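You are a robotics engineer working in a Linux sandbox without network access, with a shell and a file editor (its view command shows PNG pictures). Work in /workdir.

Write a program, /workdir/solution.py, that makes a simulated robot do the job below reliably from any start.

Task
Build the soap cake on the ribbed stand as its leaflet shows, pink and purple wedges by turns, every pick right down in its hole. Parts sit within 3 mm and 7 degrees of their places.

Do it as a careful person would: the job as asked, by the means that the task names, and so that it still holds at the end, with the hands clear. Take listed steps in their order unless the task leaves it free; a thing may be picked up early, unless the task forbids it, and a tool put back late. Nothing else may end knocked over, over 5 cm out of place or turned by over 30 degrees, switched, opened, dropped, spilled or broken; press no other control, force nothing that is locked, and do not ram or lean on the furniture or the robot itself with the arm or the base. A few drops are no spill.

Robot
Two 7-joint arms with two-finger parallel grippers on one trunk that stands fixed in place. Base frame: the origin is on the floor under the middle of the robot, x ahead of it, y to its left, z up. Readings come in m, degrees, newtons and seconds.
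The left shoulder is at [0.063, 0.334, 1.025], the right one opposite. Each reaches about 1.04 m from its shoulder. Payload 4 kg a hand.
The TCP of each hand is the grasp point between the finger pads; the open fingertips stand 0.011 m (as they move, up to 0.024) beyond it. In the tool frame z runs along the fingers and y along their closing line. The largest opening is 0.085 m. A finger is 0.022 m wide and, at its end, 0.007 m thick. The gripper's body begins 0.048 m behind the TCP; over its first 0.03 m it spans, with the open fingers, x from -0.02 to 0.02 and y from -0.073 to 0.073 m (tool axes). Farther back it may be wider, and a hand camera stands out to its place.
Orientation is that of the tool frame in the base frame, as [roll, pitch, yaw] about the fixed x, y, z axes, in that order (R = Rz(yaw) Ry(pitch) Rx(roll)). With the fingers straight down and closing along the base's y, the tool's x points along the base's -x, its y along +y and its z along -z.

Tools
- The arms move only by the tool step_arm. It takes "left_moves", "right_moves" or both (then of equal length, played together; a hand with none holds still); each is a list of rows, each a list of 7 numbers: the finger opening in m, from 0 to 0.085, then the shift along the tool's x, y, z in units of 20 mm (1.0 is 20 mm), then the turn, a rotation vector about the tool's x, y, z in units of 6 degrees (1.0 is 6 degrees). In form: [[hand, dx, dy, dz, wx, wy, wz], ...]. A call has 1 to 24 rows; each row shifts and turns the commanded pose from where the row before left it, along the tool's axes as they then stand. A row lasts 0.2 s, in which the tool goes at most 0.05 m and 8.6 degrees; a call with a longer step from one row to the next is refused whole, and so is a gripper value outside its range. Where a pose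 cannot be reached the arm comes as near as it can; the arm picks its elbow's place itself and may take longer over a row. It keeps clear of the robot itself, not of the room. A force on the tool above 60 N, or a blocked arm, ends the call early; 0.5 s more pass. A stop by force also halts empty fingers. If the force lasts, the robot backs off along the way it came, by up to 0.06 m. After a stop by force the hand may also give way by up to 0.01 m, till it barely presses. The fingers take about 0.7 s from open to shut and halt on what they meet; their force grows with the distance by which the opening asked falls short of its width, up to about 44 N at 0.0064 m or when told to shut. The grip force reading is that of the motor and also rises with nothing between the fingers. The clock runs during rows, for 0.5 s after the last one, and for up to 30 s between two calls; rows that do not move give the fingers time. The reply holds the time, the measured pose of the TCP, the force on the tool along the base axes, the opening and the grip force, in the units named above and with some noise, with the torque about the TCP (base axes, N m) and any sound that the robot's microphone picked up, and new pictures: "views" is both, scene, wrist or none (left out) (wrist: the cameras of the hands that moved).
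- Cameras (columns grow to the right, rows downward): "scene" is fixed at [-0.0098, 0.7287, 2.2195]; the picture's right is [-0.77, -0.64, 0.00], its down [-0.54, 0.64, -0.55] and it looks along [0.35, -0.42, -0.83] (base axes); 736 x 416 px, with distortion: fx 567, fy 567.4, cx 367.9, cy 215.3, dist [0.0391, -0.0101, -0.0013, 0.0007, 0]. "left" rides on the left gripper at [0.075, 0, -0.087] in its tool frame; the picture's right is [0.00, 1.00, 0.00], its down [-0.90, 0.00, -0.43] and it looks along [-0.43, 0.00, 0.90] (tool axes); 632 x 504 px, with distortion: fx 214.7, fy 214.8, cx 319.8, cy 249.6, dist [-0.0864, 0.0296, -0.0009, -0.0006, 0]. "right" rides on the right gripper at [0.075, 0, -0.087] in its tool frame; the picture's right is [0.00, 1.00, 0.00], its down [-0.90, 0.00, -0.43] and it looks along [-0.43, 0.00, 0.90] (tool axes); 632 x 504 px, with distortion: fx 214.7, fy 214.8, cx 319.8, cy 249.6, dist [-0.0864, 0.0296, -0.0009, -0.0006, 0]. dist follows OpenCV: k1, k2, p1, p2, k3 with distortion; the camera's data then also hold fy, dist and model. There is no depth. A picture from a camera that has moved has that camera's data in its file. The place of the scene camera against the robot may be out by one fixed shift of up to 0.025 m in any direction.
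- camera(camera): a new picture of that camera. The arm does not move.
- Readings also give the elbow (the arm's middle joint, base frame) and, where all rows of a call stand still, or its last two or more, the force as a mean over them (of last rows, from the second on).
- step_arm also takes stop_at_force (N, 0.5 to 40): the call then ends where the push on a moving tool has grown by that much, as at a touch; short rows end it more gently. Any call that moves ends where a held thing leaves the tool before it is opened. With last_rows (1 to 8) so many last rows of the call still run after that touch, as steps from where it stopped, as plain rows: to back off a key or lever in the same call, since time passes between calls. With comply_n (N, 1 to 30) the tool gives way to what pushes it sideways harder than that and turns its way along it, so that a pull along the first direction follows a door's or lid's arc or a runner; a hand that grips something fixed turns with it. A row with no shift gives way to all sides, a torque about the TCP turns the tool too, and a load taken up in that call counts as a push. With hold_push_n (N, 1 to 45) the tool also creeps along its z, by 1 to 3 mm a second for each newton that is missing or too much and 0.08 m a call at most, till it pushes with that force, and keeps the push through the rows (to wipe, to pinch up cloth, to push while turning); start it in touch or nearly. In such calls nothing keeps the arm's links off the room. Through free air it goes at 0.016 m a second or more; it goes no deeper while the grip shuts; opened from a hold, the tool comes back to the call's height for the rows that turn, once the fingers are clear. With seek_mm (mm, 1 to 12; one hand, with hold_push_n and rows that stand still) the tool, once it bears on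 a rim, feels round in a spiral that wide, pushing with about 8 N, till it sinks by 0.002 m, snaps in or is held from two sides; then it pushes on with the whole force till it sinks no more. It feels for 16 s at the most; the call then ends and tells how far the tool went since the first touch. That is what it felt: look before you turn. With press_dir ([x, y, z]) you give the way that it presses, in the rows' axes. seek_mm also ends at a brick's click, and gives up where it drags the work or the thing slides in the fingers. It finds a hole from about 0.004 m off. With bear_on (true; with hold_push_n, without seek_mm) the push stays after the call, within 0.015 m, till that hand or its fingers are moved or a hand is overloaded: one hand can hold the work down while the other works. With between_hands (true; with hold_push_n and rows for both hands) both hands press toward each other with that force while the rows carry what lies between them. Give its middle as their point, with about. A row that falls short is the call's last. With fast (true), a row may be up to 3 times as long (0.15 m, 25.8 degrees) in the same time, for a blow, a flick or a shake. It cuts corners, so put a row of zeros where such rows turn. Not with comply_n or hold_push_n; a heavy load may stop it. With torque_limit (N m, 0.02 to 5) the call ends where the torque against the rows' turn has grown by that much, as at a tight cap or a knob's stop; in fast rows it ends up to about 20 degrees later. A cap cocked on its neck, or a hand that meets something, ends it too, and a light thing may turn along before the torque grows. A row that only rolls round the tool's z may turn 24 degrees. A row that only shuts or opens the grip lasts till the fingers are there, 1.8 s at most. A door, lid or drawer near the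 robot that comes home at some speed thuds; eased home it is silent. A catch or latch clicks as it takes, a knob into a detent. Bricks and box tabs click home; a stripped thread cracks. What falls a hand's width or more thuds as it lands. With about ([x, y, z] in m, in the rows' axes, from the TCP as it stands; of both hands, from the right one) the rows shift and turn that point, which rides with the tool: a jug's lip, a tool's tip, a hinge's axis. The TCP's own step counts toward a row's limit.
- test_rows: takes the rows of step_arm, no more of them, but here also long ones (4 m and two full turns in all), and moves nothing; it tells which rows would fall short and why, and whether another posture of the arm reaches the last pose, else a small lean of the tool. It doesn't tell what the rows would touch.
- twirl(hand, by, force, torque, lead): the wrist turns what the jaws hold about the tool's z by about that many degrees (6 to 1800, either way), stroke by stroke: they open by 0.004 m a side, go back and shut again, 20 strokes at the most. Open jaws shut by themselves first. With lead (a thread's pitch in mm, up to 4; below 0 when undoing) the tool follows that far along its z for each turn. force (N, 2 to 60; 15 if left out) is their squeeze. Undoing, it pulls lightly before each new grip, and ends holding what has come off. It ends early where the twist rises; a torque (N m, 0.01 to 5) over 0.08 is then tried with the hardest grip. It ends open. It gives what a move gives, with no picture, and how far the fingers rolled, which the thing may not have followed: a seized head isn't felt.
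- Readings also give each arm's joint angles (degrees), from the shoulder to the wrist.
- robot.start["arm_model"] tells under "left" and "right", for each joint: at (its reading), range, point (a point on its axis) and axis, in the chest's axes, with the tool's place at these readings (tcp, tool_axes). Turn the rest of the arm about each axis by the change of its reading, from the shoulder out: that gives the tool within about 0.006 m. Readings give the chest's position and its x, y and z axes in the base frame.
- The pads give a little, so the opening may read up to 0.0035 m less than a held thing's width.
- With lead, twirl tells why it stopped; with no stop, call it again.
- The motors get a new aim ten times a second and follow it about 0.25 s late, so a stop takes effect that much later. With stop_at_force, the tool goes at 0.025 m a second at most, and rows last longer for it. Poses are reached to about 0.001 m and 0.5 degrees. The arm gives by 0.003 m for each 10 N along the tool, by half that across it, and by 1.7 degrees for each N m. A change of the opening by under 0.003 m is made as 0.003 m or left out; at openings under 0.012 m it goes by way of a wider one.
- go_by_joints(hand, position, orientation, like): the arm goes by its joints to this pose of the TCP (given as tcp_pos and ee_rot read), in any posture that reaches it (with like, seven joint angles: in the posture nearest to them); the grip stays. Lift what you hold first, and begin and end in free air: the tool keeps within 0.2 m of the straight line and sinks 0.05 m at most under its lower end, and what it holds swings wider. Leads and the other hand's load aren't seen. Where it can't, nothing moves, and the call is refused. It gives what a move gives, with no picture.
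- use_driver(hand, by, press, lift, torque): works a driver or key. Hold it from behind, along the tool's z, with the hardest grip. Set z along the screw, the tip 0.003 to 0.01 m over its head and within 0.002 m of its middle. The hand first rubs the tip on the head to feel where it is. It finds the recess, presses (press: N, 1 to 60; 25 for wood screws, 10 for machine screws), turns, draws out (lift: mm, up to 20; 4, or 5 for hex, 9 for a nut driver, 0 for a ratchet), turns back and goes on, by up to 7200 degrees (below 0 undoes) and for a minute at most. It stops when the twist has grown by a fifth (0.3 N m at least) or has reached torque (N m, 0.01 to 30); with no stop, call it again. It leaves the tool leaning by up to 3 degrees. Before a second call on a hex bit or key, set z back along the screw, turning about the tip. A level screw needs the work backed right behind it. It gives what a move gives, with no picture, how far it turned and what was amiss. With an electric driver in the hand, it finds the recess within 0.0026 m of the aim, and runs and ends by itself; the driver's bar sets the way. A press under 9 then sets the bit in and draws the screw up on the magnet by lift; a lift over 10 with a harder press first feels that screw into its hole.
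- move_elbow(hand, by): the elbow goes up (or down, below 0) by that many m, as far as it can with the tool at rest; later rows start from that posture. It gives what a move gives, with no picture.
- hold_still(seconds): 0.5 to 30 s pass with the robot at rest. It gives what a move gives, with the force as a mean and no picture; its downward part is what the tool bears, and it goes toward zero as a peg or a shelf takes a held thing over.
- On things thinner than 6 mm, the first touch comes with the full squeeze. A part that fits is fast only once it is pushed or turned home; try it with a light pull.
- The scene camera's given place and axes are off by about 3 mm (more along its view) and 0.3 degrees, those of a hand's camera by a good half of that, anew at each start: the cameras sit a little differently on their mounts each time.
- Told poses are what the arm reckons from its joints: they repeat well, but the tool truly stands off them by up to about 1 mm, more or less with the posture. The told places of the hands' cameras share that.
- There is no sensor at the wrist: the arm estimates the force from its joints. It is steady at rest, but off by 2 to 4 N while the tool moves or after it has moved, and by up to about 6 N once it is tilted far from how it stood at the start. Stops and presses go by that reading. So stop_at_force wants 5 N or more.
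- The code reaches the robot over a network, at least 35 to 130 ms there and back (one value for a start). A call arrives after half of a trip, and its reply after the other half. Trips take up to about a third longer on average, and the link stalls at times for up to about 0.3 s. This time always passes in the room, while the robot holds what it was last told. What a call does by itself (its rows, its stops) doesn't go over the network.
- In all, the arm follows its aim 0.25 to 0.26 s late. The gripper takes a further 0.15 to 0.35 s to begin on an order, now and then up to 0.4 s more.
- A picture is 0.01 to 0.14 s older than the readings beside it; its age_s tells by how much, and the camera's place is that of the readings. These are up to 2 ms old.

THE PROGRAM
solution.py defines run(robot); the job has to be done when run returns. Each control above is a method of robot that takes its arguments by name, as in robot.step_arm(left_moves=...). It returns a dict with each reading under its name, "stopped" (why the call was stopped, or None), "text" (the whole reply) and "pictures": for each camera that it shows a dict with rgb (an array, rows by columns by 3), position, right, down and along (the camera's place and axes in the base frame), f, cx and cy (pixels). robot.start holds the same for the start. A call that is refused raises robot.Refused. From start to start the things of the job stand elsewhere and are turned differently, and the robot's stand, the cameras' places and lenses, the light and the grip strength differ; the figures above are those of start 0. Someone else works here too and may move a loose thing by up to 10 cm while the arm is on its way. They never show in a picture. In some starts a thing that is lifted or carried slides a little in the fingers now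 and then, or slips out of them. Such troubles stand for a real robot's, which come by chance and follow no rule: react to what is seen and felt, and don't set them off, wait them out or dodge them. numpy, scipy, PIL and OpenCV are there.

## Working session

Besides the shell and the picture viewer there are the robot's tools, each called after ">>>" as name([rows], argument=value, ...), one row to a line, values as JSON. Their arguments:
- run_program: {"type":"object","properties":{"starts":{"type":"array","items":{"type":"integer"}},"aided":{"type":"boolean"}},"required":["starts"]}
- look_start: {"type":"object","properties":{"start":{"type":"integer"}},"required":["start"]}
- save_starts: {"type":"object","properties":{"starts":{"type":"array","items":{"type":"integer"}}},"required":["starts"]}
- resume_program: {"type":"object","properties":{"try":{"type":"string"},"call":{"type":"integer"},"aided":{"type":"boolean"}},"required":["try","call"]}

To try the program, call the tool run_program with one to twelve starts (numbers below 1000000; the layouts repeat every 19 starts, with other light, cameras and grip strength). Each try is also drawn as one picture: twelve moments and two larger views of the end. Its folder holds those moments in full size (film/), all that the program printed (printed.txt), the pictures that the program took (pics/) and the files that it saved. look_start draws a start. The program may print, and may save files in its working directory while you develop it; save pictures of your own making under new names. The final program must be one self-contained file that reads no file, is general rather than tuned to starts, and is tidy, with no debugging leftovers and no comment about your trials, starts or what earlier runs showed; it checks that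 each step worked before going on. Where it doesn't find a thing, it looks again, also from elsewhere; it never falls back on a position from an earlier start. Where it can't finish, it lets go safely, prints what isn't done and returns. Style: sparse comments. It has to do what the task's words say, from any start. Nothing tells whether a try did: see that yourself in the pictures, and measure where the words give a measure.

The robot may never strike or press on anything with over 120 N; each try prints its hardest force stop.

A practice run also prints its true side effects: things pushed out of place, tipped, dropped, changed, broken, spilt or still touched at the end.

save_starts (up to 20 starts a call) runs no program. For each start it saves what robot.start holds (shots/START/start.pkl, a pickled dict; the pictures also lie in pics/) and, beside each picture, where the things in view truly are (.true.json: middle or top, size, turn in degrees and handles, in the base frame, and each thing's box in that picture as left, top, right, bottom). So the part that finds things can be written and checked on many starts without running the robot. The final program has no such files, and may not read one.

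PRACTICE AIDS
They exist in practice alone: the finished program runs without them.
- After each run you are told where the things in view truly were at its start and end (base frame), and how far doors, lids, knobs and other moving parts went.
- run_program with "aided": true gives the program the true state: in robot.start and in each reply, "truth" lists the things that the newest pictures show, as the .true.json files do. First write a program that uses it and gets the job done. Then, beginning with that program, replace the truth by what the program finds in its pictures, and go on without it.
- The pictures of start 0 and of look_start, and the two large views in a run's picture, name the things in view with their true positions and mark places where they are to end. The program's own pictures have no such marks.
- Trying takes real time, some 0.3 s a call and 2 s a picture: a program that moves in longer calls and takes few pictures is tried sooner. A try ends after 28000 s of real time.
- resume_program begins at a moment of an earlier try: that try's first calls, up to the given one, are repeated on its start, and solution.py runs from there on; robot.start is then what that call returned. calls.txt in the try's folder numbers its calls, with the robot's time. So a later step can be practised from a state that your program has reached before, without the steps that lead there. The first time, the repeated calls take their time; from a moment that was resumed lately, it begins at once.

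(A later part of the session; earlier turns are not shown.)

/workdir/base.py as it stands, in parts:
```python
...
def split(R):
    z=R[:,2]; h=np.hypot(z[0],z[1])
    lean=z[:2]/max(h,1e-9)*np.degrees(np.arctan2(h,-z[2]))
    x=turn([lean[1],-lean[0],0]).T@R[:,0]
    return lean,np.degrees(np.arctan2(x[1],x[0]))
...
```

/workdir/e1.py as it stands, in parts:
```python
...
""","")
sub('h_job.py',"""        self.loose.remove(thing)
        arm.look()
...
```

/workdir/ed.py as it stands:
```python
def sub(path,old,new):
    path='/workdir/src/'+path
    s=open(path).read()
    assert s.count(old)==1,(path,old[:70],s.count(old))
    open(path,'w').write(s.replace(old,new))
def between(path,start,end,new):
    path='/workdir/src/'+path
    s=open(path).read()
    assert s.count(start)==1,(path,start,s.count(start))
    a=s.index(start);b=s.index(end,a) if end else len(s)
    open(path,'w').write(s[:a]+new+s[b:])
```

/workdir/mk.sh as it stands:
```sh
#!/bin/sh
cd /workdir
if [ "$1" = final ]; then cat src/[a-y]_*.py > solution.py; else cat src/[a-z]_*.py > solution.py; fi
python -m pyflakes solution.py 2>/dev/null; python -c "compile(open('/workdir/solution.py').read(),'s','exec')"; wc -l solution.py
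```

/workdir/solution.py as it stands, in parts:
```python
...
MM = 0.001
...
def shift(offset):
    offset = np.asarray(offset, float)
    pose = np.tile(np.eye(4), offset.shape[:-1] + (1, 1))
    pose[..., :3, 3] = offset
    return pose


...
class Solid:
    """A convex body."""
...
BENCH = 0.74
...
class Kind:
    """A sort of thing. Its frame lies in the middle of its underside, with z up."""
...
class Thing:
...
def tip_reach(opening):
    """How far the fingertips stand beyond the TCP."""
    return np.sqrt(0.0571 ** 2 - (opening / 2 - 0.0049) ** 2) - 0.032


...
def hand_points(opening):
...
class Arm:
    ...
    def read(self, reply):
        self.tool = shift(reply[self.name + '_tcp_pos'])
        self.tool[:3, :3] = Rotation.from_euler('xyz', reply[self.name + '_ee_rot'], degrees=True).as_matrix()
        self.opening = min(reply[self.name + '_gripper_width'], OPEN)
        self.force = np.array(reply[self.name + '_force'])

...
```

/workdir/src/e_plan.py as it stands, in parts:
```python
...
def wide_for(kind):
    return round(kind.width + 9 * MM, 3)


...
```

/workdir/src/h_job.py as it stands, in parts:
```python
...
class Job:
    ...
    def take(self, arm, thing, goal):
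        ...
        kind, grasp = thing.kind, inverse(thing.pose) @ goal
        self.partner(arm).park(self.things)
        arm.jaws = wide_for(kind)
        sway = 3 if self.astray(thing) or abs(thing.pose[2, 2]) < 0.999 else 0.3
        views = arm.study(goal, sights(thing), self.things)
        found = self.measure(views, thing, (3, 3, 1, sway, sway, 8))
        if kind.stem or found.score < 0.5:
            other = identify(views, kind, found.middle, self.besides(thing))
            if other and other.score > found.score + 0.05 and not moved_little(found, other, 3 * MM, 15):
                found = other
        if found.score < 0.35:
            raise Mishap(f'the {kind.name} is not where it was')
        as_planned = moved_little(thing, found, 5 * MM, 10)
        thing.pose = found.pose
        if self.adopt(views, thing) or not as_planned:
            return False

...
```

```bash
cd /workdir && cat src/d_find.py src/e_plan.py
```

```text
# ---------------------------------------------------------------- finding things

def steepest(views, point, count):
    views = [view for view in views if view.shows(point[None])[0] and angle(view.eye - point, Z) < 58]
    return sorted(views, key=lambda view: angle(view.eye - point, Z))[:count]


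def around(things, point, reach=0.12):
    return bodies_of([thing for thing in things if np.linalg.norm(thing.middle - point) < reach + thing.kind.body.radius])


def lowest(kind, pose):
    return apply(pose, kind.points)[..., 2].min(-1)


def filling(views, kind, pose, blockers):
    """How much of the body shows its own colour."""
    corners = kind.body.points[::max(1, len(kind.body.points) // 20)] - kind.body.centre
    points = apply(pose, kind.body.centre + np.r_[0.8 * corners, 0.45 * corners])
    shares = [view.sample(view.share(kind.colour), view.project(points))[view.shows(points) & ~hidden(view.eye, points, blockers)]
              for view in views]
    shares = np.concatenate([[], *shares])
    return shares.sum() / max(len(shares), 10)


def concentric(views, kind, pose, blockers):
    """How far the pattern on top runs round the axis, as petals do: one half where it has no direction."""
    spokes = turn(Z, np.arange(0, 360, 10)) @ shift(np.linspace(0.05, 0.3, 8)[:, None, None] * kind.width * X + 0.8 * kind.height * Z)
    crosses = apply(pose @ spokes.reshape(-1, 4, 4), 0.6 * MM * np.array([X, -X, Y, -Y]))
    slopes = np.full(2, 0.1)
    for view in views:
        pixels = view.project(crosses)
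        light = view.sample(view.detail, pixels)
        slope = abs(light[:, ::2] - light[:, 1::2]) / np.maximum(np.linalg.norm(pixels[:, ::2] - pixels[:, 1::2], axis=-1), 0.5)
        slopes += slope[view.shows(crosses[:, 0]) & ~hidden(view.eye, crosses[:, 0], blockers)].sum(0)
    return slopes[0] / slopes.sum()


def match(views, kind, pose, leeway, blockers, **options):
    """Fits the kind to the pictures. The score asks for a hole, a stem or petals where they must show."""
    pose, found = fit(views, kind.marks, pose, leeway, blockers, **options)
    score = found[0] * ramp(filling(views, kind, pose, blockers), 0.15, 0.55)
    if kind.hole:
        score *= 0.7 + 0.4 * found[-1] if pose[2, 2] > 0.5 else 0.8
    head_on = sum(unit(view.eye - origin(pose)) @ pose[:3, 2] for view in views) > 0.4 * len(views)
    if kind.stem and pose[2, 2] < 0.5 and not head_on:
        score *= 0.6 + 0.75 * found[1]
    elif kind.stem and not kind.hole:
        score *= 1 + 2.5 * (concentric(views, kind, pose, blockers) - 0.58)
    return Thing(kind, pose, score)


def resting_turns(kind):
    """The ways a loose thing can lie, each with the number of headings worth trying."""
    if not kind.spins:
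        return [(turn(axis, tilt), 16) for axis, tilt in ((X, 0), (X, 180), (X, 112.5), (X, -112.5), (Y, 90), (Y, -90))]
    tilts = [(180, 1), (0, 1), (90, 8)]
    if kind.stem:
        tilts.insert(2, (np.degrees(np.arctan2(STEM_LENGTH, kind.width / 2 - 2.3 * MM)), 8))
    if kind.stem and not kind.hole:
        tilts += [(160, 4), (125, 6)]
    return [(turn(Y, tilt), count) for tilt, count in tilts]


def grounds(centre, things):
    """The heights of what could bear a thing at this place."""
    tops, by_bench = [], True
    for thing in things:
        corners = apply(thing.pose, thing.kind.body.points).astype(np.float32)
        inside = cv2.pointPolygonTest(cv2.convexHull(corners[:, :2].copy()), (float(centre[0]), float(centre[1])), True)
        by_bench &= inside < 8 * MM
        if inside > 0:
            tops.append(corners[:, 2].max() - 4 * MM * (thing.kind is STAND))
    return sorted(tops)[-1:] + [BENCH] * by_bench


def identify(views, kind, centre, things):
    """The best way to explain a patch of colour as a thing of this kind at rest."""
    views, blockers = steepest(views, centre * (1, 1, 0) + (BENCH + 0.03) * Z, 5), around(things, centre)
    best, turns = None, resting_turns(kind)
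    for rest, count in turns + turns[:3] if len(views) > 1 else ():
        upright = rest[2, 2] > 0.999
        heights = [ground - lowest(kind, rest) for ground in grounds(centre, things)]
        if upright and kind.stem:
            heights += [ground for ground in grounds(centre, things) if ground > BENCH]
        tries = []
        for height in heights:
            for heading in np.arange(count) * 360 / count:
                pose = shift(height * Z) @ turn(Z, heading) @ rest
                pose = shift((centre - apply(pose, kind.body.centre)) * (1, 1, 0)) @ pose
                tries.append(match(views, kind, pose, (8, 8, 0.1, 0.1, 0.1, 12), blockers, reaches=(10, 7, 4, 3)))
        sway = 0.1 if upright else 0.5
        tries = [match(views, kind, each.pose, (5, 5, 0.25, sway, sway, 10), blockers, reaches=(6, 4, 3, 2, 2))
                 for each in sorted(tries, key=lambda each: -each.score)[:2]]
        thing = max(tries, key=lambda each: each.score)
        if best is None or thing.score > best.score:
            best = thing
            centre = best.middle if best.score > 0.3 else centre
        if best.score < 0.04 or (upright and thing is best and best.score > (0.85 if kind.stem else 0.6)):
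            break
    return best


class Survey:
    """Pictures of the bench from above, which vote on the colour of each place."""

    STEP = 3 * MM
    GRID = lattice(np.arange(0.40, 1.02, STEP), np.arange(-0.68, 0.68, STEP), [0])[:, :, 0]

    def __init__(self, views):
        self.views = views

    def vote(self, colour, height):
        points, total, weights = self.GRID + height * Z, 0, 0
        for view in self.views:
            pixels = view.project(points)
            weight = view.sample(view.free, pixels) * ramp(unit(view.eye - points)[..., 2], 0.5, 1) ** 3
            total = total + weight * np.sqrt(view.sample(cv2.blur(view.share(colour), (3, 3)), pixels))
            weights = weights + weight
        return (total / np.maximum(weights, 0.3)) ** 2

    def spots(self, kind):
        """Places where a patch of the kind's colour and size stands out: on the bench first, then higher up."""
        size = kind.width / self.STEP
        for height in BENCH + max(kind.height - 8 * MM, 0.02) + np.array([0, 0.035, 0.07]):
            vote = self.vote(kind.colour, height) ** 1.5
            vote -= ndimage.grey_opening(ndimage.grey_closing(vote, 3), int(1.4 * size))
            merit = ndimage.gaussian_filter(vote, size / 4) - 0.8 * ndimage.gaussian_filter(vote, size * 0.6)
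            peaks = (merit == ndimage.maximum_filter(merit, int(size * 0.8))) & (merit > 0.03)
            yield from (self.GRID[peaks] + height * Z)[np.argsort(-merit[peaks])][:COUNTS[kind] + 7]

    def find(self, kind, count, known):
        found = []
        for centre in self.spots(kind):
            others = known + [thing for thing in found if thing.score > 0.5]
            parts = [thing for thing in others if thing.kind is not BOARD]
            if any(solid.distance(apply(inverse(pose), centre[None]), 1.0)[0] < 4 * MM for solid, pose in around(parts, centre)):
                continue
            thing = identify(self.views, kind, centre, others)
            if thing and thing.score > 0.3 and all(np.linalg.norm(thing.middle - other.middle) > 0.02 for other in parts):
                found.append(thing)
                found.sort(key=lambda each: -each.score)
                found = [each for index, each in enumerate(found)
                         if all(np.linalg.norm(each.middle - other.middle) > 0.02 for other in found[:index])]
            if sum(thing.score > 0.5 for thing in found) >= count:
                break
        return found[:count]

    def stand(self, blockers=()):
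        height = BENCH + STAND_HEIGHT
        cells = np.arange(-32, 33) * self.STEP
        ring = (abs(np.linalg.norm(lattice(cells, cells), axis=-1) - 85 * MM) < 4 * MM) * 1.0
        merit = cv2.filter2D(self.vote('blue', height), -1, ring, borderType=cv2.BORDER_CONSTANT)
        centre = self.GRID.reshape(-1, 3)[merit.argmax()] + height * Z
        views = steepest(self.views, centre, 4)
        pose, _ = fit(views, STAND.marks[:2], shift(centre), (8, 8, 5, 0.01, 0.01, 0.01), blockers, (8, 6, 4, 3))
        tries = [fit(views, STAND.marks, pose @ turn(Z, heading), (2, 2, 2, 0.01, 0.01, 5), blockers, (5, 3, 2, 2))
                 for heading in np.arange(-18, 19, 9)]
        pose, found = max(tries, key=lambda each: each[1].mean())
        return Thing(STAND, shift((height - pose[2, 3]) * Z) @ pose, found[0])

    def boards(self):
        patches, count = ndimage.label(ndimage.binary_opening(self.vote('wood', BENCH + BOARD.height) > 0.35, iterations=2))
        found = []
        for label in range(1, count + 1):
            (x, y), sides, heading = cv2.minAreaRect(self.GRID[patches == label][:, :2].astype(np.float32))
            if 0.09 < min(sides) < 0.18 and 0.16 < max(sides) < 0.26:
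                tries = [match(steepest(self.views, np.array([x, y, BENCH]), 4), BOARD, shift([x, y, BENCH]) @ turn(Z, guess),
                               (10, 10, 0.1, 0.01, 0.01, 5), [], reaches=(20, 14, 10, 6, 4, 3, 2))
                         for guess in heading + 90 * (sides[0] > sides[1]) + np.array([0, -8, 8])]
                found.append(max(tries, key=lambda board: board.score))
        return [board for board in found if board.score > 0.3]

    def clutter(self, known):
        """Whatever else stands on the bench, as blocks that are taller the wider they are. At the back it is a leaning card."""
        points = self.GRID + BENCH * Z
        bare, looks = np.zeros((2,) + points.shape[:2])
        for view in self.views:
            pixels = view.project(points)
            weight = view.sample(view.without(bodies_of(known), 7).free, pixels) * (unit(view.eye - points)[..., 2] > 0.6)
            bare += weight * view.sample(cv2.blur(view.share('bench'), (3, 3)), pixels)
            looks += weight
        flat = ndimage.binary_dilation(ndimage.binary_opening(self.vote('card', BENCH) > 0.5, iterations=7), iterations=12)
        taken = ndimage.binary_opening((looks > 0.5) & (bare < 0.3 * looks) & ~flat, iterations=2)
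        patches, count = ndimage.label(taken)
        blocks = []
        for label in range(1, count + 1):
            foot = cv2.convexHull(points[patches == label][:, :2].astype(np.float32))
            foot = cv2.approxPolyDP(foot, 2 * MM, True)[:, 0].astype(float)
            if len(foot) < 3:
                continue
            card = foot[:, 0].max() > 1.0 and np.ptp(foot[:, 1]) > 0.08
            height = 0.2 if card else np.clip(0.7 * self.STEP * np.sqrt(np.sum(patches == label)), 0.03, 0.11)
            top = np.c_[foot + (0.11 * card, 0), np.full(len(foot), height)]
            blocks.append(Thing(Kind('card' if card else 'clutter', None, Solid(np.r_[np.c_[foot, np.zeros(len(foot))], top])), shift(BENCH * Z)))
        return blocks


# ---------------------------------------------------------------- reach, room and grasps

UPPER_ARM, FOREARM, WRIST_TO_TCP = 0.4208, 0.3143, 0.3095
FULL_STRETCH = 0.722
DOWN = turn(X, 180)
NEVER = 100.0
STAND_OFF = shift(-0.07 * Z)
TUMBLES = (turn(Z, np.arange(0, 360, 20)[:, None, None]) @ turn(Y, np.arange(10, 180, 20)[:, None])
           @ turn(Z, np.arange(0, 360, 20))).reshape(-1, 4, 4)


class Mishap(Exception):
    """A step went wrong. A fresh look at the bench decides what comes next."""


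class Reach:
    """The joints of an arm with its elbow up."""

    def __init__(self, shoulder):
        self.shoulder, self.side = shoulder, np.sign(shoulder[1])

    def wrist(self, poses):
        return origin(poses) - WRIST_TO_TCP * poses[..., :3, 2] - self.shoulder

    def joints(self, poses):
        wrist = self.wrist(poses)
        span = np.linalg.norm(wrist, axis=-1)
        elbow = np.arccos(np.clip((span ** 2 - UPPER_ARM ** 2 - FOREARM ** 2) / (2 * UPPER_ARM * FOREARM), -1, 1))
        lift = np.arccos(wrist[..., 2] / span) - np.arctan2(FOREARM * np.sin(elbow), UPPER_ARM + FOREARM * np.cos(elbow))
        forearm = turn(Z, bearing(wrist)) @ turn(Y, np.degrees(lift + elbow))
        hand = np.swapaxes(forearm, -1, -2) @ poses @ turn(Z, 180)
        return np.stack([-self.side * bearing(wrist), np.degrees(lift), 0 * span, np.degrees(elbow),
                         self.side * bearing(hand[..., :3, 2]), angle(hand[..., :3, 2], Z),
                         self.side * bearing(hand[..., 2, :3] * (-1, 1, 1))], -1)

    def strain(self, poses):
        """Zero for an easy pose, NEVER or more for one out of range."""
        span, joints = np.linalg.norm(self.wrist(poses), axis=-1), abs(self.joints(poses))
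        limits = [(span, 0.685, FULL_STRETCH), (-span, -0.38, -0.3), (joints[..., 0], 70, 100), (joints[..., 4], 65, 100),
                  (-joints[..., 5], -32, -14), (joints[..., 5], 100, 113), (joints[..., 6], 125, 162)]
        shares = np.maximum([(value - easy) / (last - easy) for value, easy, last in limits], 0)
        return np.sum(shares ** 2 + NEVER * (shares > 1), 0)

    def eased(self, poses):
        """The poses, leaned about the TCP as far as the arm needs to get there."""
        for _ in range(6):
            wrist = self.wrist(poses)
            excess = np.maximum(np.linalg.norm(wrist, axis=-1) - (FULL_STRETCH - 4 * MM), 0)
            poses = turned(poses, turn(unit(np.cross(poses[..., :3, 2], wrist)), np.degrees(excess / WRIST_TO_TCP)), origin(poses))
        return poses


def gaps(poses, points, things, limit):
    """For each pose, the distance of the points from the bench and from each of the things near them."""
    world = apply(poses.reshape(-1, 4, 4), points)
    result = [np.minimum(world[..., 2].min(1) - BENCH, limit)]
    for solid, pose in bodies_of(things):
        corners = apply(pose, solid.points)
        low, high = corners.min(0) - limit, corners.max(0) + limit
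        rows, columns = np.nonzero(world[..., 2] < high[2])
        near = world[rows, columns]
        keep = np.all((near[:, :2] > low[:2]) & (near[:, :2] < high[:2]), 1)
        if keep.any():
            result.append(np.full(len(world), limit))
            np.minimum.at(result[-1], rows[keep], solid.distance(apply(inverse(pose), near[keep]), limit))
    return np.reshape(result, (-1,) + poses.shape[:-2])


def nearby(things, point, reach):
    return [thing for thing in things if np.linalg.norm((thing.middle - point)[:2]) < reach + thing.kind.body.radius]


def crowding(poses, points, things):
    gap = gaps(poses, points, things, 6 * MM)
    return np.sum(ramp(gap, 6 * MM, 0) ** 3 * 3 + np.maximum(-gap, 0) / MM * 8, 0)


@lru_cache(maxsize=None)
def grasps(kind, flipped=False):
    """Tool poses in the thing's frame, by way of holding and by spin about its axis, and how poor each way is."""
    if kind.stem:
        top, depths = (18 * MM, [(2, 0), (6, 0.5)]) if kind.hole else (10 * MM, [(-3, 0), (1.5, 0.5)] if flipped else [(2, 0)])
    else:
        top, depths = kind.height, [(57, 0.8), (51, 0.4), (44, 0)] if kind.spins else [(15, 0), (25, 0.4), (36, 10)]
    ways = [(pitch, 0) for pitch in (*np.arange(-60, 61, 7.5), -75, 75, -90, 90)]
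    ways += [(pitch, 9) for pitch in (-25, -12, 12, 25) if kind is not CORE]
    poses, costs = [], []
    for depth, cost in depths:
        for pitch, off_centre in ways:
            side = 1 if pitch >= 0 else -1
            corner = np.array([side * (11 * (1 - abs(pitch) / 45) + off_centre), 0, depth]) * MM
            pose = shift(corner) @ turn(Y, pitch) @ DOWN @ shift([-side * 11 * MM, 0, -tip_reach(kind.width)])
            poses.append(shift(top * Z) @ turn(Y, 180) @ pose if flipped else pose)
            costs.append(cost + (pitch / 35) ** 2 + off_centre / (3 if kind.stem else 1))
    spins = turn(Z, np.arange(0, 360, 10) if kind.spins else [90, -90])
    poses = shift(kind.body.centre * (1, 1, 0)) @ spins @ np.array(poses)[:, None]
    if not kind.spins:
        return poses.reshape(-1, 1, 4, 4), np.repeat(costs, 2)
    return poses, np.array(costs)


def wide_for(kind):
    return round(kind.width + 9 * MM, 3)


@lru_cache(maxsize=None)
def working_points(kind):
    """The room that the hand takes while it opens and shuts on this kind."""
    return np.r_[hand_points(wide_for(kind)), hand_points(kind.width)[hand_points(kind.width)[:, 2] > tip_reach(kind.width) - 6 * MM]]


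def pose_costs(reaches, poses, kind, things, within=0.16):
    """For each arm, how poor each of the tool poses is."""
    costs = np.array([reach.strain(poses) for reach in reaches]) + NEVER * (poses[..., 2, 2] > -0.4)
    open_to_some = costs.min(0) < NEVER
    if open_to_some.any():
        costs[:, open_to_some] += crowding(poses[open_to_some], working_points(kind), nearby(things, origin(poses).mean((0, 1)), within))
    return costs


def best_poses(reaches, poses, kind, things, extra=0):
    """For each arm and way of holding: the least cost, and the tool pose that has it."""
    costs = pose_costs(reaches, poses, kind, things) + extra
    return costs.min(-1), poses[np.arange(len(poses)), costs.argmin(-1)]


def taking(reaches, thing, things, flipped=False):
    """As best_poses, for the grasps on the thing. For a wedge that is out of reach the hand may lean a little."""
    poses, costs = grasps(thing.kind, flipped)
    leans = np.array([0] if thing.kind.spins else [0, -3, 3, -6, 6])
    poses = thing.pose @ poses @ turned(np.eye(4), turn(X, leans), 12 * MM * Z)
    others = [other for other in things if other is not thing]
    return best_poses(reaches, poses, thing.kind, others, costs[:, None] + 0.7 * abs(leans) + 2 * (leans != 0))


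def putting(reaches, kind, seat, holds, things):
    """As best_poses, for the holds at the seat. A wedge that is out of reach may come down leaning on its inner edge."""
    if kind.spins:
        return best_poses(reaches, seat @ holds, kind, things)
    leans = np.array([0, 2, 4, 6])
    tipped = turned(np.eye(4), turn(Y, -leans), np.array([-27 * MM, 0, 0]))
    return best_poses(reaches, seat @ tipped @ holds, kind, things, 0.7 * leans)


@lru_cache(maxsize=None)
def hands_apart(kind, flipped, given, taken):
    """The spins at which the second way of holding keeps clear of a hand that has the first, unspun."""
    poses = inverse(grasps(kind, flipped)[0][given, 0]) @ grasps(kind)[0][taken]
    points = apply(poses, working_points(kind))
    solids = hand_solids(kind.width) + hand_solids(wide_for(kind))
    return np.min([solid.distance(points, 5 * MM).min(1) for solid in solids], 0) > 3.5 * MM


def meeting(reaches, holds, things):
    """Where a thing can be held by both hands at once, low over the bench: the cost and the thing's pose."""
    places = lattice([0.6], np.arange(-0.2, 0.21, 0.1), [0.93]).reshape(-1, 1, 3)
    poses = (shift(places) @ TUMBLES).reshape(-1, 4, 4)
    costs = 0
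    for reach, hold in zip(reaches, holds):
        tools = poses @ hold
        costs = costs + reach.strain(tools) + reach.strain(tools @ STAND_OFF) + NEVER * (tools[:, 2, 2] > 0.15)
        costs += 2 * (1 + reach.side * tools[:, 1, 2]) ** 2
    best = np.argsort(costs)[:40]
    poses, costs = poses[best], costs[best]
    for hold in holds:
        costs += NEVER * (gaps(poses @ hold, hand_points(OPEN), things, 0.04).min(0) < 0.035)
    return costs.min(), poses[costs.argmin()]


def passing(reaches, thing, seat, things):
    """The best way for one hand to take the thing and the other to seat it: cost, first hand, its grasp, both poses as they meet."""
    kind, holds = thing.kind, grasps(thing.kind)[0]
    puts = putting(reaches, kind, seat, holds, things)[0] + grasps(kind)[1]
    options = []
    for flipped in (False, True):
        takes, tools = taking(reaches, thing, things, flipped)
        costs = takes[:, :, None] + puts[::-1, None]
        options += [(costs[tuple(index)], flipped, *index, tools[tuple(index[:2])]) for index in np.argwhere(costs < NEVER / 2)]
    plans = []
    for cost, flipped, giver, given, taken, tool in sorted(options, key=lambda option: option[0])[:150]:
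        for spin in np.flatnonzero(hands_apart(kind, flipped, given, taken))[::2]:
            pair = grasps(kind, flipped)[0][given, 0], holds[taken, spin]
            strain, pose = meeting([reaches[giver], reaches[1 - giver]], pair, things)
            plans.append((cost + strain, giver, tool, pose @ np.array(pair)))
        if len(plans) > 30:
            break
    return min(plans, key=lambda plan: plan[0], default=(NEVER,))


def free_places(kind, things):
    """Poses at rest on open patches of the bench, by patch and by attitude."""
    spots = lattice(np.arange(0.56, 0.86, 0.015), np.arange(-0.36, 0.37, 0.015), [BENCH + 0.012]).reshape(-1, 3)
    room = np.min([solid.distance(apply(inverse(pose), spots), 0.065) for solid, pose in bodies_of(things)], 0)
    merit, patches = room - 0.03 * np.linalg.norm(spots[:, :2] - (0.62, 0), axis=1), []
    while len(patches) < 10 and np.any(room > kind.body.radius):
        patches.append(spots[np.where(room > kind.body.radius, merit, -1).argmax()])
        room[np.linalg.norm(spots - patches[-1], axis=1) < 0.06] = 0
    if not patches:
        raise Mishap('there is no free place on the bench')
    rests = np.array([rest for rest, _ in resting_turns(kind)[:4]])
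    attitudes = (turn(Z, np.arange(0, 360, 15))[:, None, None] @ rests[:, None] @ turn(Z, [0, 180])).reshape(-1, 4, 4)
    return shift(np.array(patches)[:, None] * (1, 1, 0) + (BENCH - lowest(kind, attitudes))[:, None] * Z) @ attitudes
```

```bash
cd /workdir && cat src/f_arm.py src/z_debug.py
```

```text
# ---------------------------------------------------------------- moving an arm

ROOM = 18 * MM
SAG = 22 * MM
TOUCH = 8.0
SEARCH = [(0, 0), (1, 0), (-1, 0), (0, 1), (0, -1), (2, 0), (-2, 0), (1, 1), (-1, -1), (1, -1), (-1, 1), (3, 0), (-3, 0)]


def facing(position, tilt, heading=0.0):
    return shift(position) @ turn(Z, heading) @ turn(Y, -tilt) @ DOWN


def raised(pose, height):
    return shift(height * Z) @ pose


def apart(first, second):
    """The distance between two poses and the angle between them."""
    step = inverse(first) @ second
    return np.linalg.norm(origin(step), axis=-1), np.linalg.norm(rotation_vector(step), axis=-1)


def line(start, goal, stride=0.035, long_way=False):
    """Poses from start to goal, a row apart, with the lean and the heading changing evenly."""
    ends = np.array([start, goal])
    leans = swing(-Z, ends[:, :3, 2])
    lean, heading = rotation_vector(leans), bearing((inverse(leans) @ ends)[:, :3, 0])
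    spin = wrap(heading[1] - heading[0])
    spin -= long_way * np.copysign(360, spin)
    sweep = np.hypot(np.linalg.norm(lean[1] - lean[0]), spin)
    count = int(max(apart(start, goal)[0] / stride, sweep / (200 * stride))) + 1
    shares = np.arange(1, count + 1) / count
    return (shift(origin(start) + np.outer(shares, origin(goal) - origin(start)))
            @ turn(lean[0] + np.outer(shares, lean[1] - lean[0])) @ turn(Z, heading[0] + shares * spin) @ DOWN)


class Arm:
    def __init__(self, robot, name):
        self.robot, self.name = robot, name
        self.side = 1 if name == 'left' else -1
        self.reach = Reach(np.array(robot.start['chest position']) + (0.06, 0.33 * self.side, 0))
        self.rest = facing((0.5, 0.48 * self.side, 0.98), 15)
        self.picture, self.mount, self.tint = robot.start['pictures'][name], MOUNT, None
        self.jaws, self.load, self.skin = OPEN, None, None
        self.read(robot.start)

    def read(self, reply):
        self.tool = shift(reply[self.name + '_tcp_pos'])
        self.tool[:3, :3] = Rotation.from_euler('xyz', reply[self.name + '_ee_rot'], degrees=True).as_matrix()
        self.opening = min(reply[self.name + '_gripper_width'], OPEN)
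        self.force = np.array(reply[self.name + '_force'])

    def call(self, control, **arguments):
        try:
            reply = control(**arguments)
        except self.robot.Refused as refusal:
            raise Mishap(f'the {self.name} arm refused a move: {refusal}') from None
        self.read(reply)
        if self.load and self.opening < self.load.kind.width / 2:
            name, self.load = self.load.kind.name, None
            raise Mishap(f'the {name} slipped out of the {self.name} hand')
        return reply

    def follow(self, poses, **options):
        """Runs through the poses, a row each. Only a stop that was asked for is no mishap."""
        for first in range(0, len(poses), 24):
            chain = np.array([self.tool, *poses[first:first + 24]])
            steps = inverse(chain[:-1]) @ chain[1:]
            rows = np.c_[np.full(len(steps), self.jaws), origin(steps) / 0.02, rotation_vector(steps) / 6].round(5)
            reply = self.call(self.robot.step_arm, **{self.name + '_moves': rows.tolist()}, **options)
            if reply['stopped'] and not options:
                raise Mishap(f'the {self.name} arm was stopped: {reply["stopped"]}')
            if reply['stopped']:
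                break
        return reply

    def slide(self, goal, stride=0.02):
        self.follow([*line(self.tool, goal, stride), goal])

    def feel(self, goal, stride):
        """Goes on till something is touched."""
        self.follow([*line(self.tool, goal, stride), goal], stop_at_force=TOUCH)

    def settle(self, goal):
        for _ in range(4):
            miss = origin(self.tool) - origin(goal)
            if np.linalg.norm(miss * (1, 1, 0.3)) < 0.45 * MM and apart(self.tool, goal)[1] < 0.5:
                break
            self.slide(goal)

    def grip(self, opening):
        self.jaws = opening
        self.follow([self.tool])

    def close_on(self, kind, hold):
        self.grip(0.0)
        if not -6 * MM < self.opening - kind.width < 3 * MM:
            self.grip(wide_for(kind))
            raise Mishap(f'the fingers did not get hold of the {kind.name}')
        self.load, self.skin = Thing(kind, hold), None

    def insert(self, goal):
        """Lowers the load into its place. Where it lands on a rim, it is lifted and tried a little to the side."""
        kind = self.load.kind
        pitch, slack = (2.5 * MM, 8 * MM) if kind.stem else (1.3 * MM, 2 * MM)
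        sides = unit(np.array([np.cross(goal[:3, 1], Z), goal[:3, 1]]))
        landings = []
        for aim in shift(pitch * np.array(SEARCH) @ sides) @ goal:
            mouth = raised(aim, kind.depth + 4 * MM)
            if landings:
                mouth = raised(aim, max(landings[-1][0], kind.depth) + 3 * MM)
                self.slide(raised(self.tool, mouth[2, 3] - self.tool[2, 3]))
            self.feel(mouth, 4 * MM)
            if self.is_at(mouth):
                self.settle(mouth)
                self.feel(raised(aim, -6 * MM), 1.5 * MM)
            landings.append((self.tool[2, 3] - goal[2, 3], aim))
            if landings[-1][0] < slack or landings[-1][0] < np.median([short for short, _ in landings]) - 0.6 * kind.depth:
                break
        else:
            raise Mishap(f'the {kind.name} does not go into its place')
        for _ in range(4 * kind.stem):
            before = self.tool[2, 3]
            self.slide(raised(self.tool, -3 * MM), 1.5 * MM)
            if before - self.tool[2, 3] < 1.5 * MM:
                break

    def go_by_joints(self, goal):
        self.call(self.robot.go_by_joints, hand=self.name, position=origin(goal).tolist(), like=self.reach.joints(goal).tolist(),
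                  orientation=Rotation.from_matrix(goal[:3, :3]).as_euler('xyz', degrees=True).tolist())

    @property
    def points(self):
        """The hand and what it holds, in the tool frame."""
        if self.load:
            return np.r_[hand_points(self.load.kind.width), apply(self.load.pose, self.load.kind.points)]
        return np.r_[hand_points(round(self.opening, 3)), hand_points(self.jaws)]

    @property
    def shape(self):
        """The hand as things that stand in the other hand's way."""
        return [Thing(Kind('hand', None, solid), self.tool) for solid in hand_solids(round(self.opening, 3))]

    def room(self, poses, things):
        """The least gap at each pose, allowing for a load that slides down in the fingers."""
        room = gaps(poses, self.points, things, ROOM).min(0)
        if self.load:
            room = np.minimum(room, gaps(raised(poses @ self.load.pose, -SAG), self.load.kind.points, things, ROOM).min(0))
        return room

    def travel(self, goal, things):
        """Goes up, across and down. A long way leads over all loose things, wherever they may have been moved."""
        ends = np.array([self.tool, goal])
        hang = np.max(origin(ends)[:, 2:] - apply(ends, self.points)[..., 2])
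        floor = BENCH + (CORE.height + 8 * MM + hang) * (np.linalg.norm(np.diff(origin(ends)[:, :2], axis=0)) > 0.03)
        long_way = min((False, True), key=lambda way: np.sum(1 + self.reach.strain(self.reach.eased(line(*ends, long_way=way)))))
        routes = []
        for height in max(ends[:, 2, 3].min(), floor) + np.arange(0, 0.2, 0.015):
            start, end = (raised(pose, max(height - pose[2, 3], 0)) for pose in ends)
            routes.append((self.room(self.reach.eased(line(start, end, 0.015, long_way)), things).min(), start, end))
            if routes[-1][0] > 0.8 * ROOM:
                break
        _, start, end = max(routes, key=lambda route: route[0])
        legs = [line(self.tool, start), line(start, end, long_way=long_way), line(end, goal)]
        self.follow(self.reach.eased(np.concatenate([[*leg, leg[-1]] for leg in legs])))
        goal = self.reach.eased(goal)
        if not self.is_at(goal):
            self.follow([self.tool])  # the arm may still be on its way
            self.feel(goal, 5 * MM)
        if not self.is_at(goal):
            raise Mishap(f'the {self.name} arm did not get where it was sent')

    def is_at(self, goal):
        distance, degrees = apart(self.tool, goal)
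        return distance < 3 * MM and degrees < 2

    def way_out(self, pose):
        """The direction nearest to up along which the fingers slide off what is between them."""
        return unit(Z - pose[:3, 1] * pose[2, 1] - 0.01 * pose[:3, 2])

    def let_go(self, kind):
        self.load = None
        self.grip(wide_for(kind))
        self.slide(self.reach.eased(shift(self.way_out(self.tool) * 0.04) @ self.tool), 0.01)

    def park(self, things):
        if not self.is_at(self.rest):
            self.travel(self.rest, things)
            self.go_by_joints(self.rest)

    def view(self):
        return View(self.picture, self.tool, self.mount, self.opening, self.tint)

    def look(self, blockers=()):
        self.picture = self.follow([self.tool], views='wrist')['pictures'][self.name]
        view = self.view()
        if self.load and self.skin and self.skin.usable:
            self.track_load(view)
        elif self.load:
            self.skin = Skin(view, self.load.kind, view.tool @ self.load.pose, blockers)
        return self.past_load(view)

    def track_load(self, view):
        """Notes where the load has slid to since the first picture of this hold."""
        kind = self.load.kind
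        hold, merit = self.skin.track(view, self.load.pose)
        if merit < 0.4:
            raise Mishap(f'the {kind.name} has shifted in the {self.name} hand')
        self.load = Thing(kind, hold)

    def past_load(self, view):
        """The view with what the hand holds blanked out."""
        return view.without([(solid, view.tool @ pose) for solid, pose in self.load.bodies], 9) if self.load else view

    def vantages(self, goal, points, blockers, things):
        """The two tool poses above the goal, turned like it, from which the points are best made out."""
        across = np.arange(-0.12, 0.121, 0.03)
        offsets = lattice(across, across, np.arange(0.04, 0.17, 0.03)).reshape(-1, 3)
        poses = self.reach.eased(shift(offsets) @ goal)
        centre = points.mean(0)
        rays = origin(poses @ self.mount) - centre
        fine = (self.reach.strain(poses) < NEVER) & (angle(rays, Z) < 52) & (np.linalg.norm(rays, axis=1) > 0.09)
        fine[fine] = self.room(poses[fine], nearby(things, centre, 0.3)) > 0.9 * ROOM
        if fine.sum() < 2:
            raise Mishap(f'the {self.name} hand has no room to look from')
        poses, rays, offsets = poses[fine], rays[fine], offsets[fine]
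        camera = self.past_load(self.view()).moved(inverse(self.tool))
        seen = np.array([np.mean(camera.moved(pose).shows(points) & ~hidden(centre + ray, points, blockers, -0.5 * MM))
                         for pose, ray in zip(poses, rays)])
        sharp = (seen / max(seen.max(), 0.01)) ** 2 * (0.15 / np.maximum(np.linalg.norm(rays, axis=1), 0.13)) ** 2
        sharp *= ramp(angle(-rays, (poses @ self.mount)[:, :3, 2]), 60, 30)
        told = sharp[:, None, None] * (np.eye(3) - unit(rays)[:, :, None] * unit(rays)[:, None]) + 0.02 * np.eye(3)
        effort = (14 if self.load else 7) * np.linalg.norm(offsets, axis=1) + 0.4 * self.reach.strain(poses)
        doubt = np.trace(inverse(told[:, None] + told), axis1=2, axis2=3) + effort[:, None] + effort
        pair = poses[list(np.unravel_index(doubt.argmin(), doubt.shape))]
        return pair[np.argsort(apart(self.tool, pair)[0])]

    def study(self, goal, points, things):
        views = []
        for pose in self.vantages(goal, points, around(things, points.mean(0)), things):
            self.travel(pose, things)
            views.append(self.look())
        return views


# ---- development hooks
import pickle, time, traceback
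np.set_printoptions(precision=2, suppress=True, linewidth=200)
LOG, TXT, STATE = [], open('log.txt', 'w'), dict(n=0, truth=None, tag='')
def note(*a):
    print(f"[{STATE['n']}]", *a, file=TXT, flush=True)
_call = Arm.call
def call(self, control, **arguments):
    def wrapped(**kw):
        STATE['n'] += 1
        r = control(**kw)
        if r.get('truth'): STATE['truth'] = r['truth']
        n = self.name
        rows = kw.get(n + '_moves', [])
        opts = {k: v for k, v in kw.items() if k not in (n + '_moves', 'like', 'orientation', 'hand', 'position')}
        note(f"   {r['time_s']:.0f}s {n[0]} rows {len(rows)} {opts or ''} at {np.array(r[n + '_tcp_pos']) * 1000} w {r[n + '_gripper_width'] * 1000:.1f} F {r[n + '_force']} T {r[n + '_wrist_torque']} q {np.round(r[n + '_joint angles']).astype(int)}",
             ('STOP ' + str(r['stopped'])[:90]) if r['stopped'] else '')
        known = tuple(k for k in r)
        extra = [l for l in r['text'].split('\n') if l.strip() and not l.startswith(('time_s', 'left_', 'right_', 'chest', 'left joints', 'right joints', 'truth'))]
        extra = [l for l in extra if not l.startswith('stopped')]
        if extra and 'views' not in kw: note('      TEXT', ' | '.join(extra)[:400])
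        if 'views' in kw:
            pic = dict(r['pictures'][n]); pic['rgb'] = cv2.imencode('.png', np.asarray(pic['rgb']))[1]
            LOG.append(dict(n=STATE['n'], tag=STATE['tag'], name=n, pic=pic, pos=r[n + '_tcp_pos'], rot=r[n + '_ee_rot'], opening=r[n + '_gripper_width'], mount=self.mount, tint=self.tint,
                            load=self.load and (self.load.kind.name, self.load.pose), truth=r.get('truth'),
                            things=[(t.kind.name, t.pose.copy()) for t in STATE['job'].things if t.kind.colour]))
        return r
    return _call(self, wrapped, **arguments)
Arm.call = call
def versus(kind, pose):
    c = apply(pose, np.array([0, 0, 0.003]) if kind in (CREAM, RED) else kind.body.centre)
    C = [t for t in STATE['truth'] or [] if kind.name.split()[0] in t['name'] and 'soap' in t['name']]
    if not C: return f'at {c * 1000} tilt {angle(pose[:3, 2], Z):.1f}'
    b = min(C, key=lambda t: np.linalg.norm(c - t['centre']))
    return f"at {c * 1000} err {(c - b['centre']) * 1000} tilt {angle(pose[:3, 2], Z):.1f}/{b.get('tilt')}" + ('' if kind.spins else f" dyaw {wrap(bearing(pose[:3, 0]) - b['yaw']):.1f}")
def hook(cls, name, before=None, after=None):
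    f = getattr(cls, name)
    def g(self, *a, **k):
        if before: before(self, *a, **k)
        r = f(self, *a, **k)
        if after: after(self, r, *a, **k)
        return r
    setattr(cls, name, g)
def tag(t): STATE['tag'] = t
hook(Job, '__init__', after=lambda s, r, *a: STATE.update(job=s))
hook(Job, 'survey', lambda s, *a, **k: (tag('survey'), note('SURVEY')), lambda s, r, *a, **k: [note(' found', t.kind.name, f'{t.score:.2f}', versus(t.kind, t.pose)) for t in s.built + s.loose])
hook(Job, 'take', lambda s, arm, thing, goal, *a: (tag('take'), note('TAKE', thing.kind.name, arm.name, versus(thing.kind, thing.pose), f'hand tilt {angle(goal[:3, 2], -Z):.0f}')))
hook(Job, 'put', lambda s, arm, seat: (tag('put'), note('PUT', seat.kind.name, origin(seat.pose) * 1000)))
hook(Job, 'refit', after=lambda s, r, views, thing, *a: note(' refit', thing.kind.name, len(views), f'{r.score:.2f} moved {(r.middle - thing.middle) * 1000}', versus(r.kind, r.pose)))
hook(Job, 'refit_base', after=lambda s, r, views, seat: note(' base', r, f'seat {origin(seat.pose) * 1000} yaw {bearing(seat.pose[:3, 0]):.1f}'))
hook(Seat, 'takes', after=lambda seat, r, pose: note('CHECK', seat.kind.name, origin(inverse(seat.pose) @ pose) * 1000, f'tilt {angle(pose[:3, 2], Z):.1f}', 'ok' if r else 'REJECTED', versus(seat.kind, pose)))
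hook(Skin, '__init__', after=lambda s, r, *a: note(' skin', len(s.points), s.usable))
hook(Skin, 'track', after=lambda s, r, *a: STATE.update(merit=r[1]))
hook(Arm, 'feel', after=lambda s, r, goal, *a: note(' feel off', (origin(s.tool) - origin(goal)) * 1000, f'{apart(s.tool, goal)[1]:.2f}'))
def before_track(s, view, *a): STATE['hold'] = s.load.pose
def after_track(s, r, view, *a):
    old = STATE['hold']
    note(' load', f"{STATE['merit']:.2f}", versus(s.load.kind, s.tool @ old), '' if old is s.load.pose else f'SLID {(s.load.middle - apply(old, s.load.kind.body.centre)) * 1000} {rotation_vector(s.load.pose @ inverse(old))} now ' + versus(s.load.kind, s.tool @ s.load.pose))
hook(Arm, 'track_load', before_track, after_track)
hook(Arm, 'insert', lambda s, goal: STATE.update(n0=STATE['n']), lambda s, r, goal: note('INSERTED calls', STATE['n'] - STATE['n0'], 'off', (origin(s.tool) - origin(goal)) * 1000, 'F', s.force))
hook(Job, 'detour', lambda s, *a: note('DETOUR'))
hook(Job, 'hand_over', lambda s, *a: (tag('over'), note('HANDOVER')))
hook(Job, 'set_down', lambda s, *a: (tag('down'), note('SETDOWN')))
_init = Mishap.__init__
Mishap.__init__ = lambda s, *a: (note('MISHAP', *a), _init(s, *a))[1]
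_run = run
def run(robot):
    try:
        _run(robot)
    except Exception:
        note(traceback.format_exc()); print(traceback.format_exc()[-600:])
    finally:
        pickle.dump(LOG, open('log.pkl', 'wb'))
```

```bash
cd /workdir && rm -rf src_v4 && cp -r src src_v4 && python - <<'E'
from ed import *
sub('h_job.py', "other.score > found.score + 0.05", "other.score > found.score + 0.1")
E
./mk.sh final && grep -n "found.score + " solution.py && grep -n "open(\|pickle\|truth\|TXT\|note(" solution.py; grep -n "#" solution.py; python -m pyflakes solution.py; awk '{ if (length($0) > 135) print FILENAME": "FNR": "length($0) }' solution.py
```

```text
1548 solution.py
1318:            if other and other.score > found.score + 0.1 and not moved_little(found, other, 3 * MM, 15):
16:# ---------------------------------------------------------------- geometry
136:# ---------------------------------------------------------------- the things of the job and the hand
245:# ---------------------------------------------------------------- pictures
247:# Against the bench's tint: hue and its leeway (degrees), least and most saturation, how far glare counts.
346:        if colour == 'yellow':  # overexposed wood turns pale yellow
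493:# ---------------------------------------------------------------- finding things
691:# ---------------------------------------------------------------- reach, room and grasps
895:# ---------------------------------------------------------------- moving an arm
1062:            self.follow([self.tool])  # the arm may still be on its way
1140:# ---------------------------------------------------------------- the job
1239:    # -------- looking
1306:    # -------- taking
1377:    # -------- putting
1400:            self.set_down(arm, seat)  # it has slid too far in the fingers
1452:    # -------- the whole
solution.py: 687: 146
solution.py: 807: 137
python3.13: No module named pyflakes
```

```bash
cd /workdir && python - <<'E'
from ed import *
sub('d_find.py', """            blocks.append(Thing(Kind('card' if card else 'clutter', None, Solid(np.r_[np.c_[foot, np.zeros(len(foot))], top])), shift(BENCH * Z)))
""", """            block = Solid(np.r_[np.c_[foot, np.zeros(len(foot))], top])
            blocks.append(Thing(Kind('card' if card else 'clutter', None, block), shift(BENCH * Z)))
""")
sub('e_plan.py', """    return np.r_[hand_points(wide_for(kind)), hand_points(kind.width)[hand_points(kind.width)[:, 2] > tip_reach(kind.width) - 6 * MM]]
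""", """    shut = hand_points(kind.width)
    return np.r_[hand_points(wide_for(kind)), shut[shut[:, 2] > tip_reach(kind.width) - 6 * MM]]
""")
E
./mk.sh final
python - <<'E'
import ast, builtins, re, collections
src=open('/workdir/solution.py').read()
tree=ast.parse(src)
defs=set()
for n in ast.walk(tree):
    if isinstance(n,(ast.FunctionDef,ast.ClassDef)): defs.add(n.name)
    if isinstance(n,ast.Name) and isinstance(n.ctx,ast.Store): defs.add(n.id)
    if isinstance(n,ast.arg): defs.add(n.arg)
    if isinstance(n,ast.alias): defs.add((n.asname or n.name).split('.')[0])
    if isinstance(n,ast.ExceptHandler) and n.name: defs.add(n.name)
loads=collections.Counter(n.id for n in ast.walk(tree) if isinstance(n,ast.Name) and isinstance(n.ctx,ast.Load))
attrs=collections.Counter(n.attr for n in ast.walk(tree) if isinstance(n,ast.Attribute) and isinstance(n.ctx,ast.Load))
print('undefined', [n for n in loads if n not in defs and not hasattr(builtins,n)])
print('unused', [n for n in defs if not loads[n] and not attrs[n]])
st=set(n.attr for n in ast.walk(tree) if isinstance(n,ast.Attribute) and isinstance(n.ctx,ast.Store))
print('unused attrs', [a for a in st if not attrs[a]])
# per function unused locals / args
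for f in ast.walk(tree):
    if isinstance(f,ast.FunctionDef):
        l=set(n.id for n in ast.walk(f) if isinstance(n,ast.Name) and isinstance(n.ctx,ast.Load))
        s=set(n.id for n in ast.walk(f) if isinstance(n,ast.Name) and isinstance(n.ctx,ast.Store))|set(a.arg for a in f.args.args)
        u=[x for x in s-l if x not in('_','self')]
        if u: print(f.name,u)
E
```

```text
1550 solution.py
undefined []
unused ['run', '_', '__init__']
unused attrs ['force']
```

```bash
cd /workdir && python - <<'E'
from ed import *
sub('f_arm.py', """        self.force = np.array(reply[self.name + '_force'])
""", "")
sub('z_debug.py', ", 'F', s.force))", "))")
E
./mk.sh final && cp solution.py /tmp/final_a.py && md5sum solution.py
```

```text
1549 solution.py
ca97a6fffc4e2519ed55814c3c14ac45  solution.py
```

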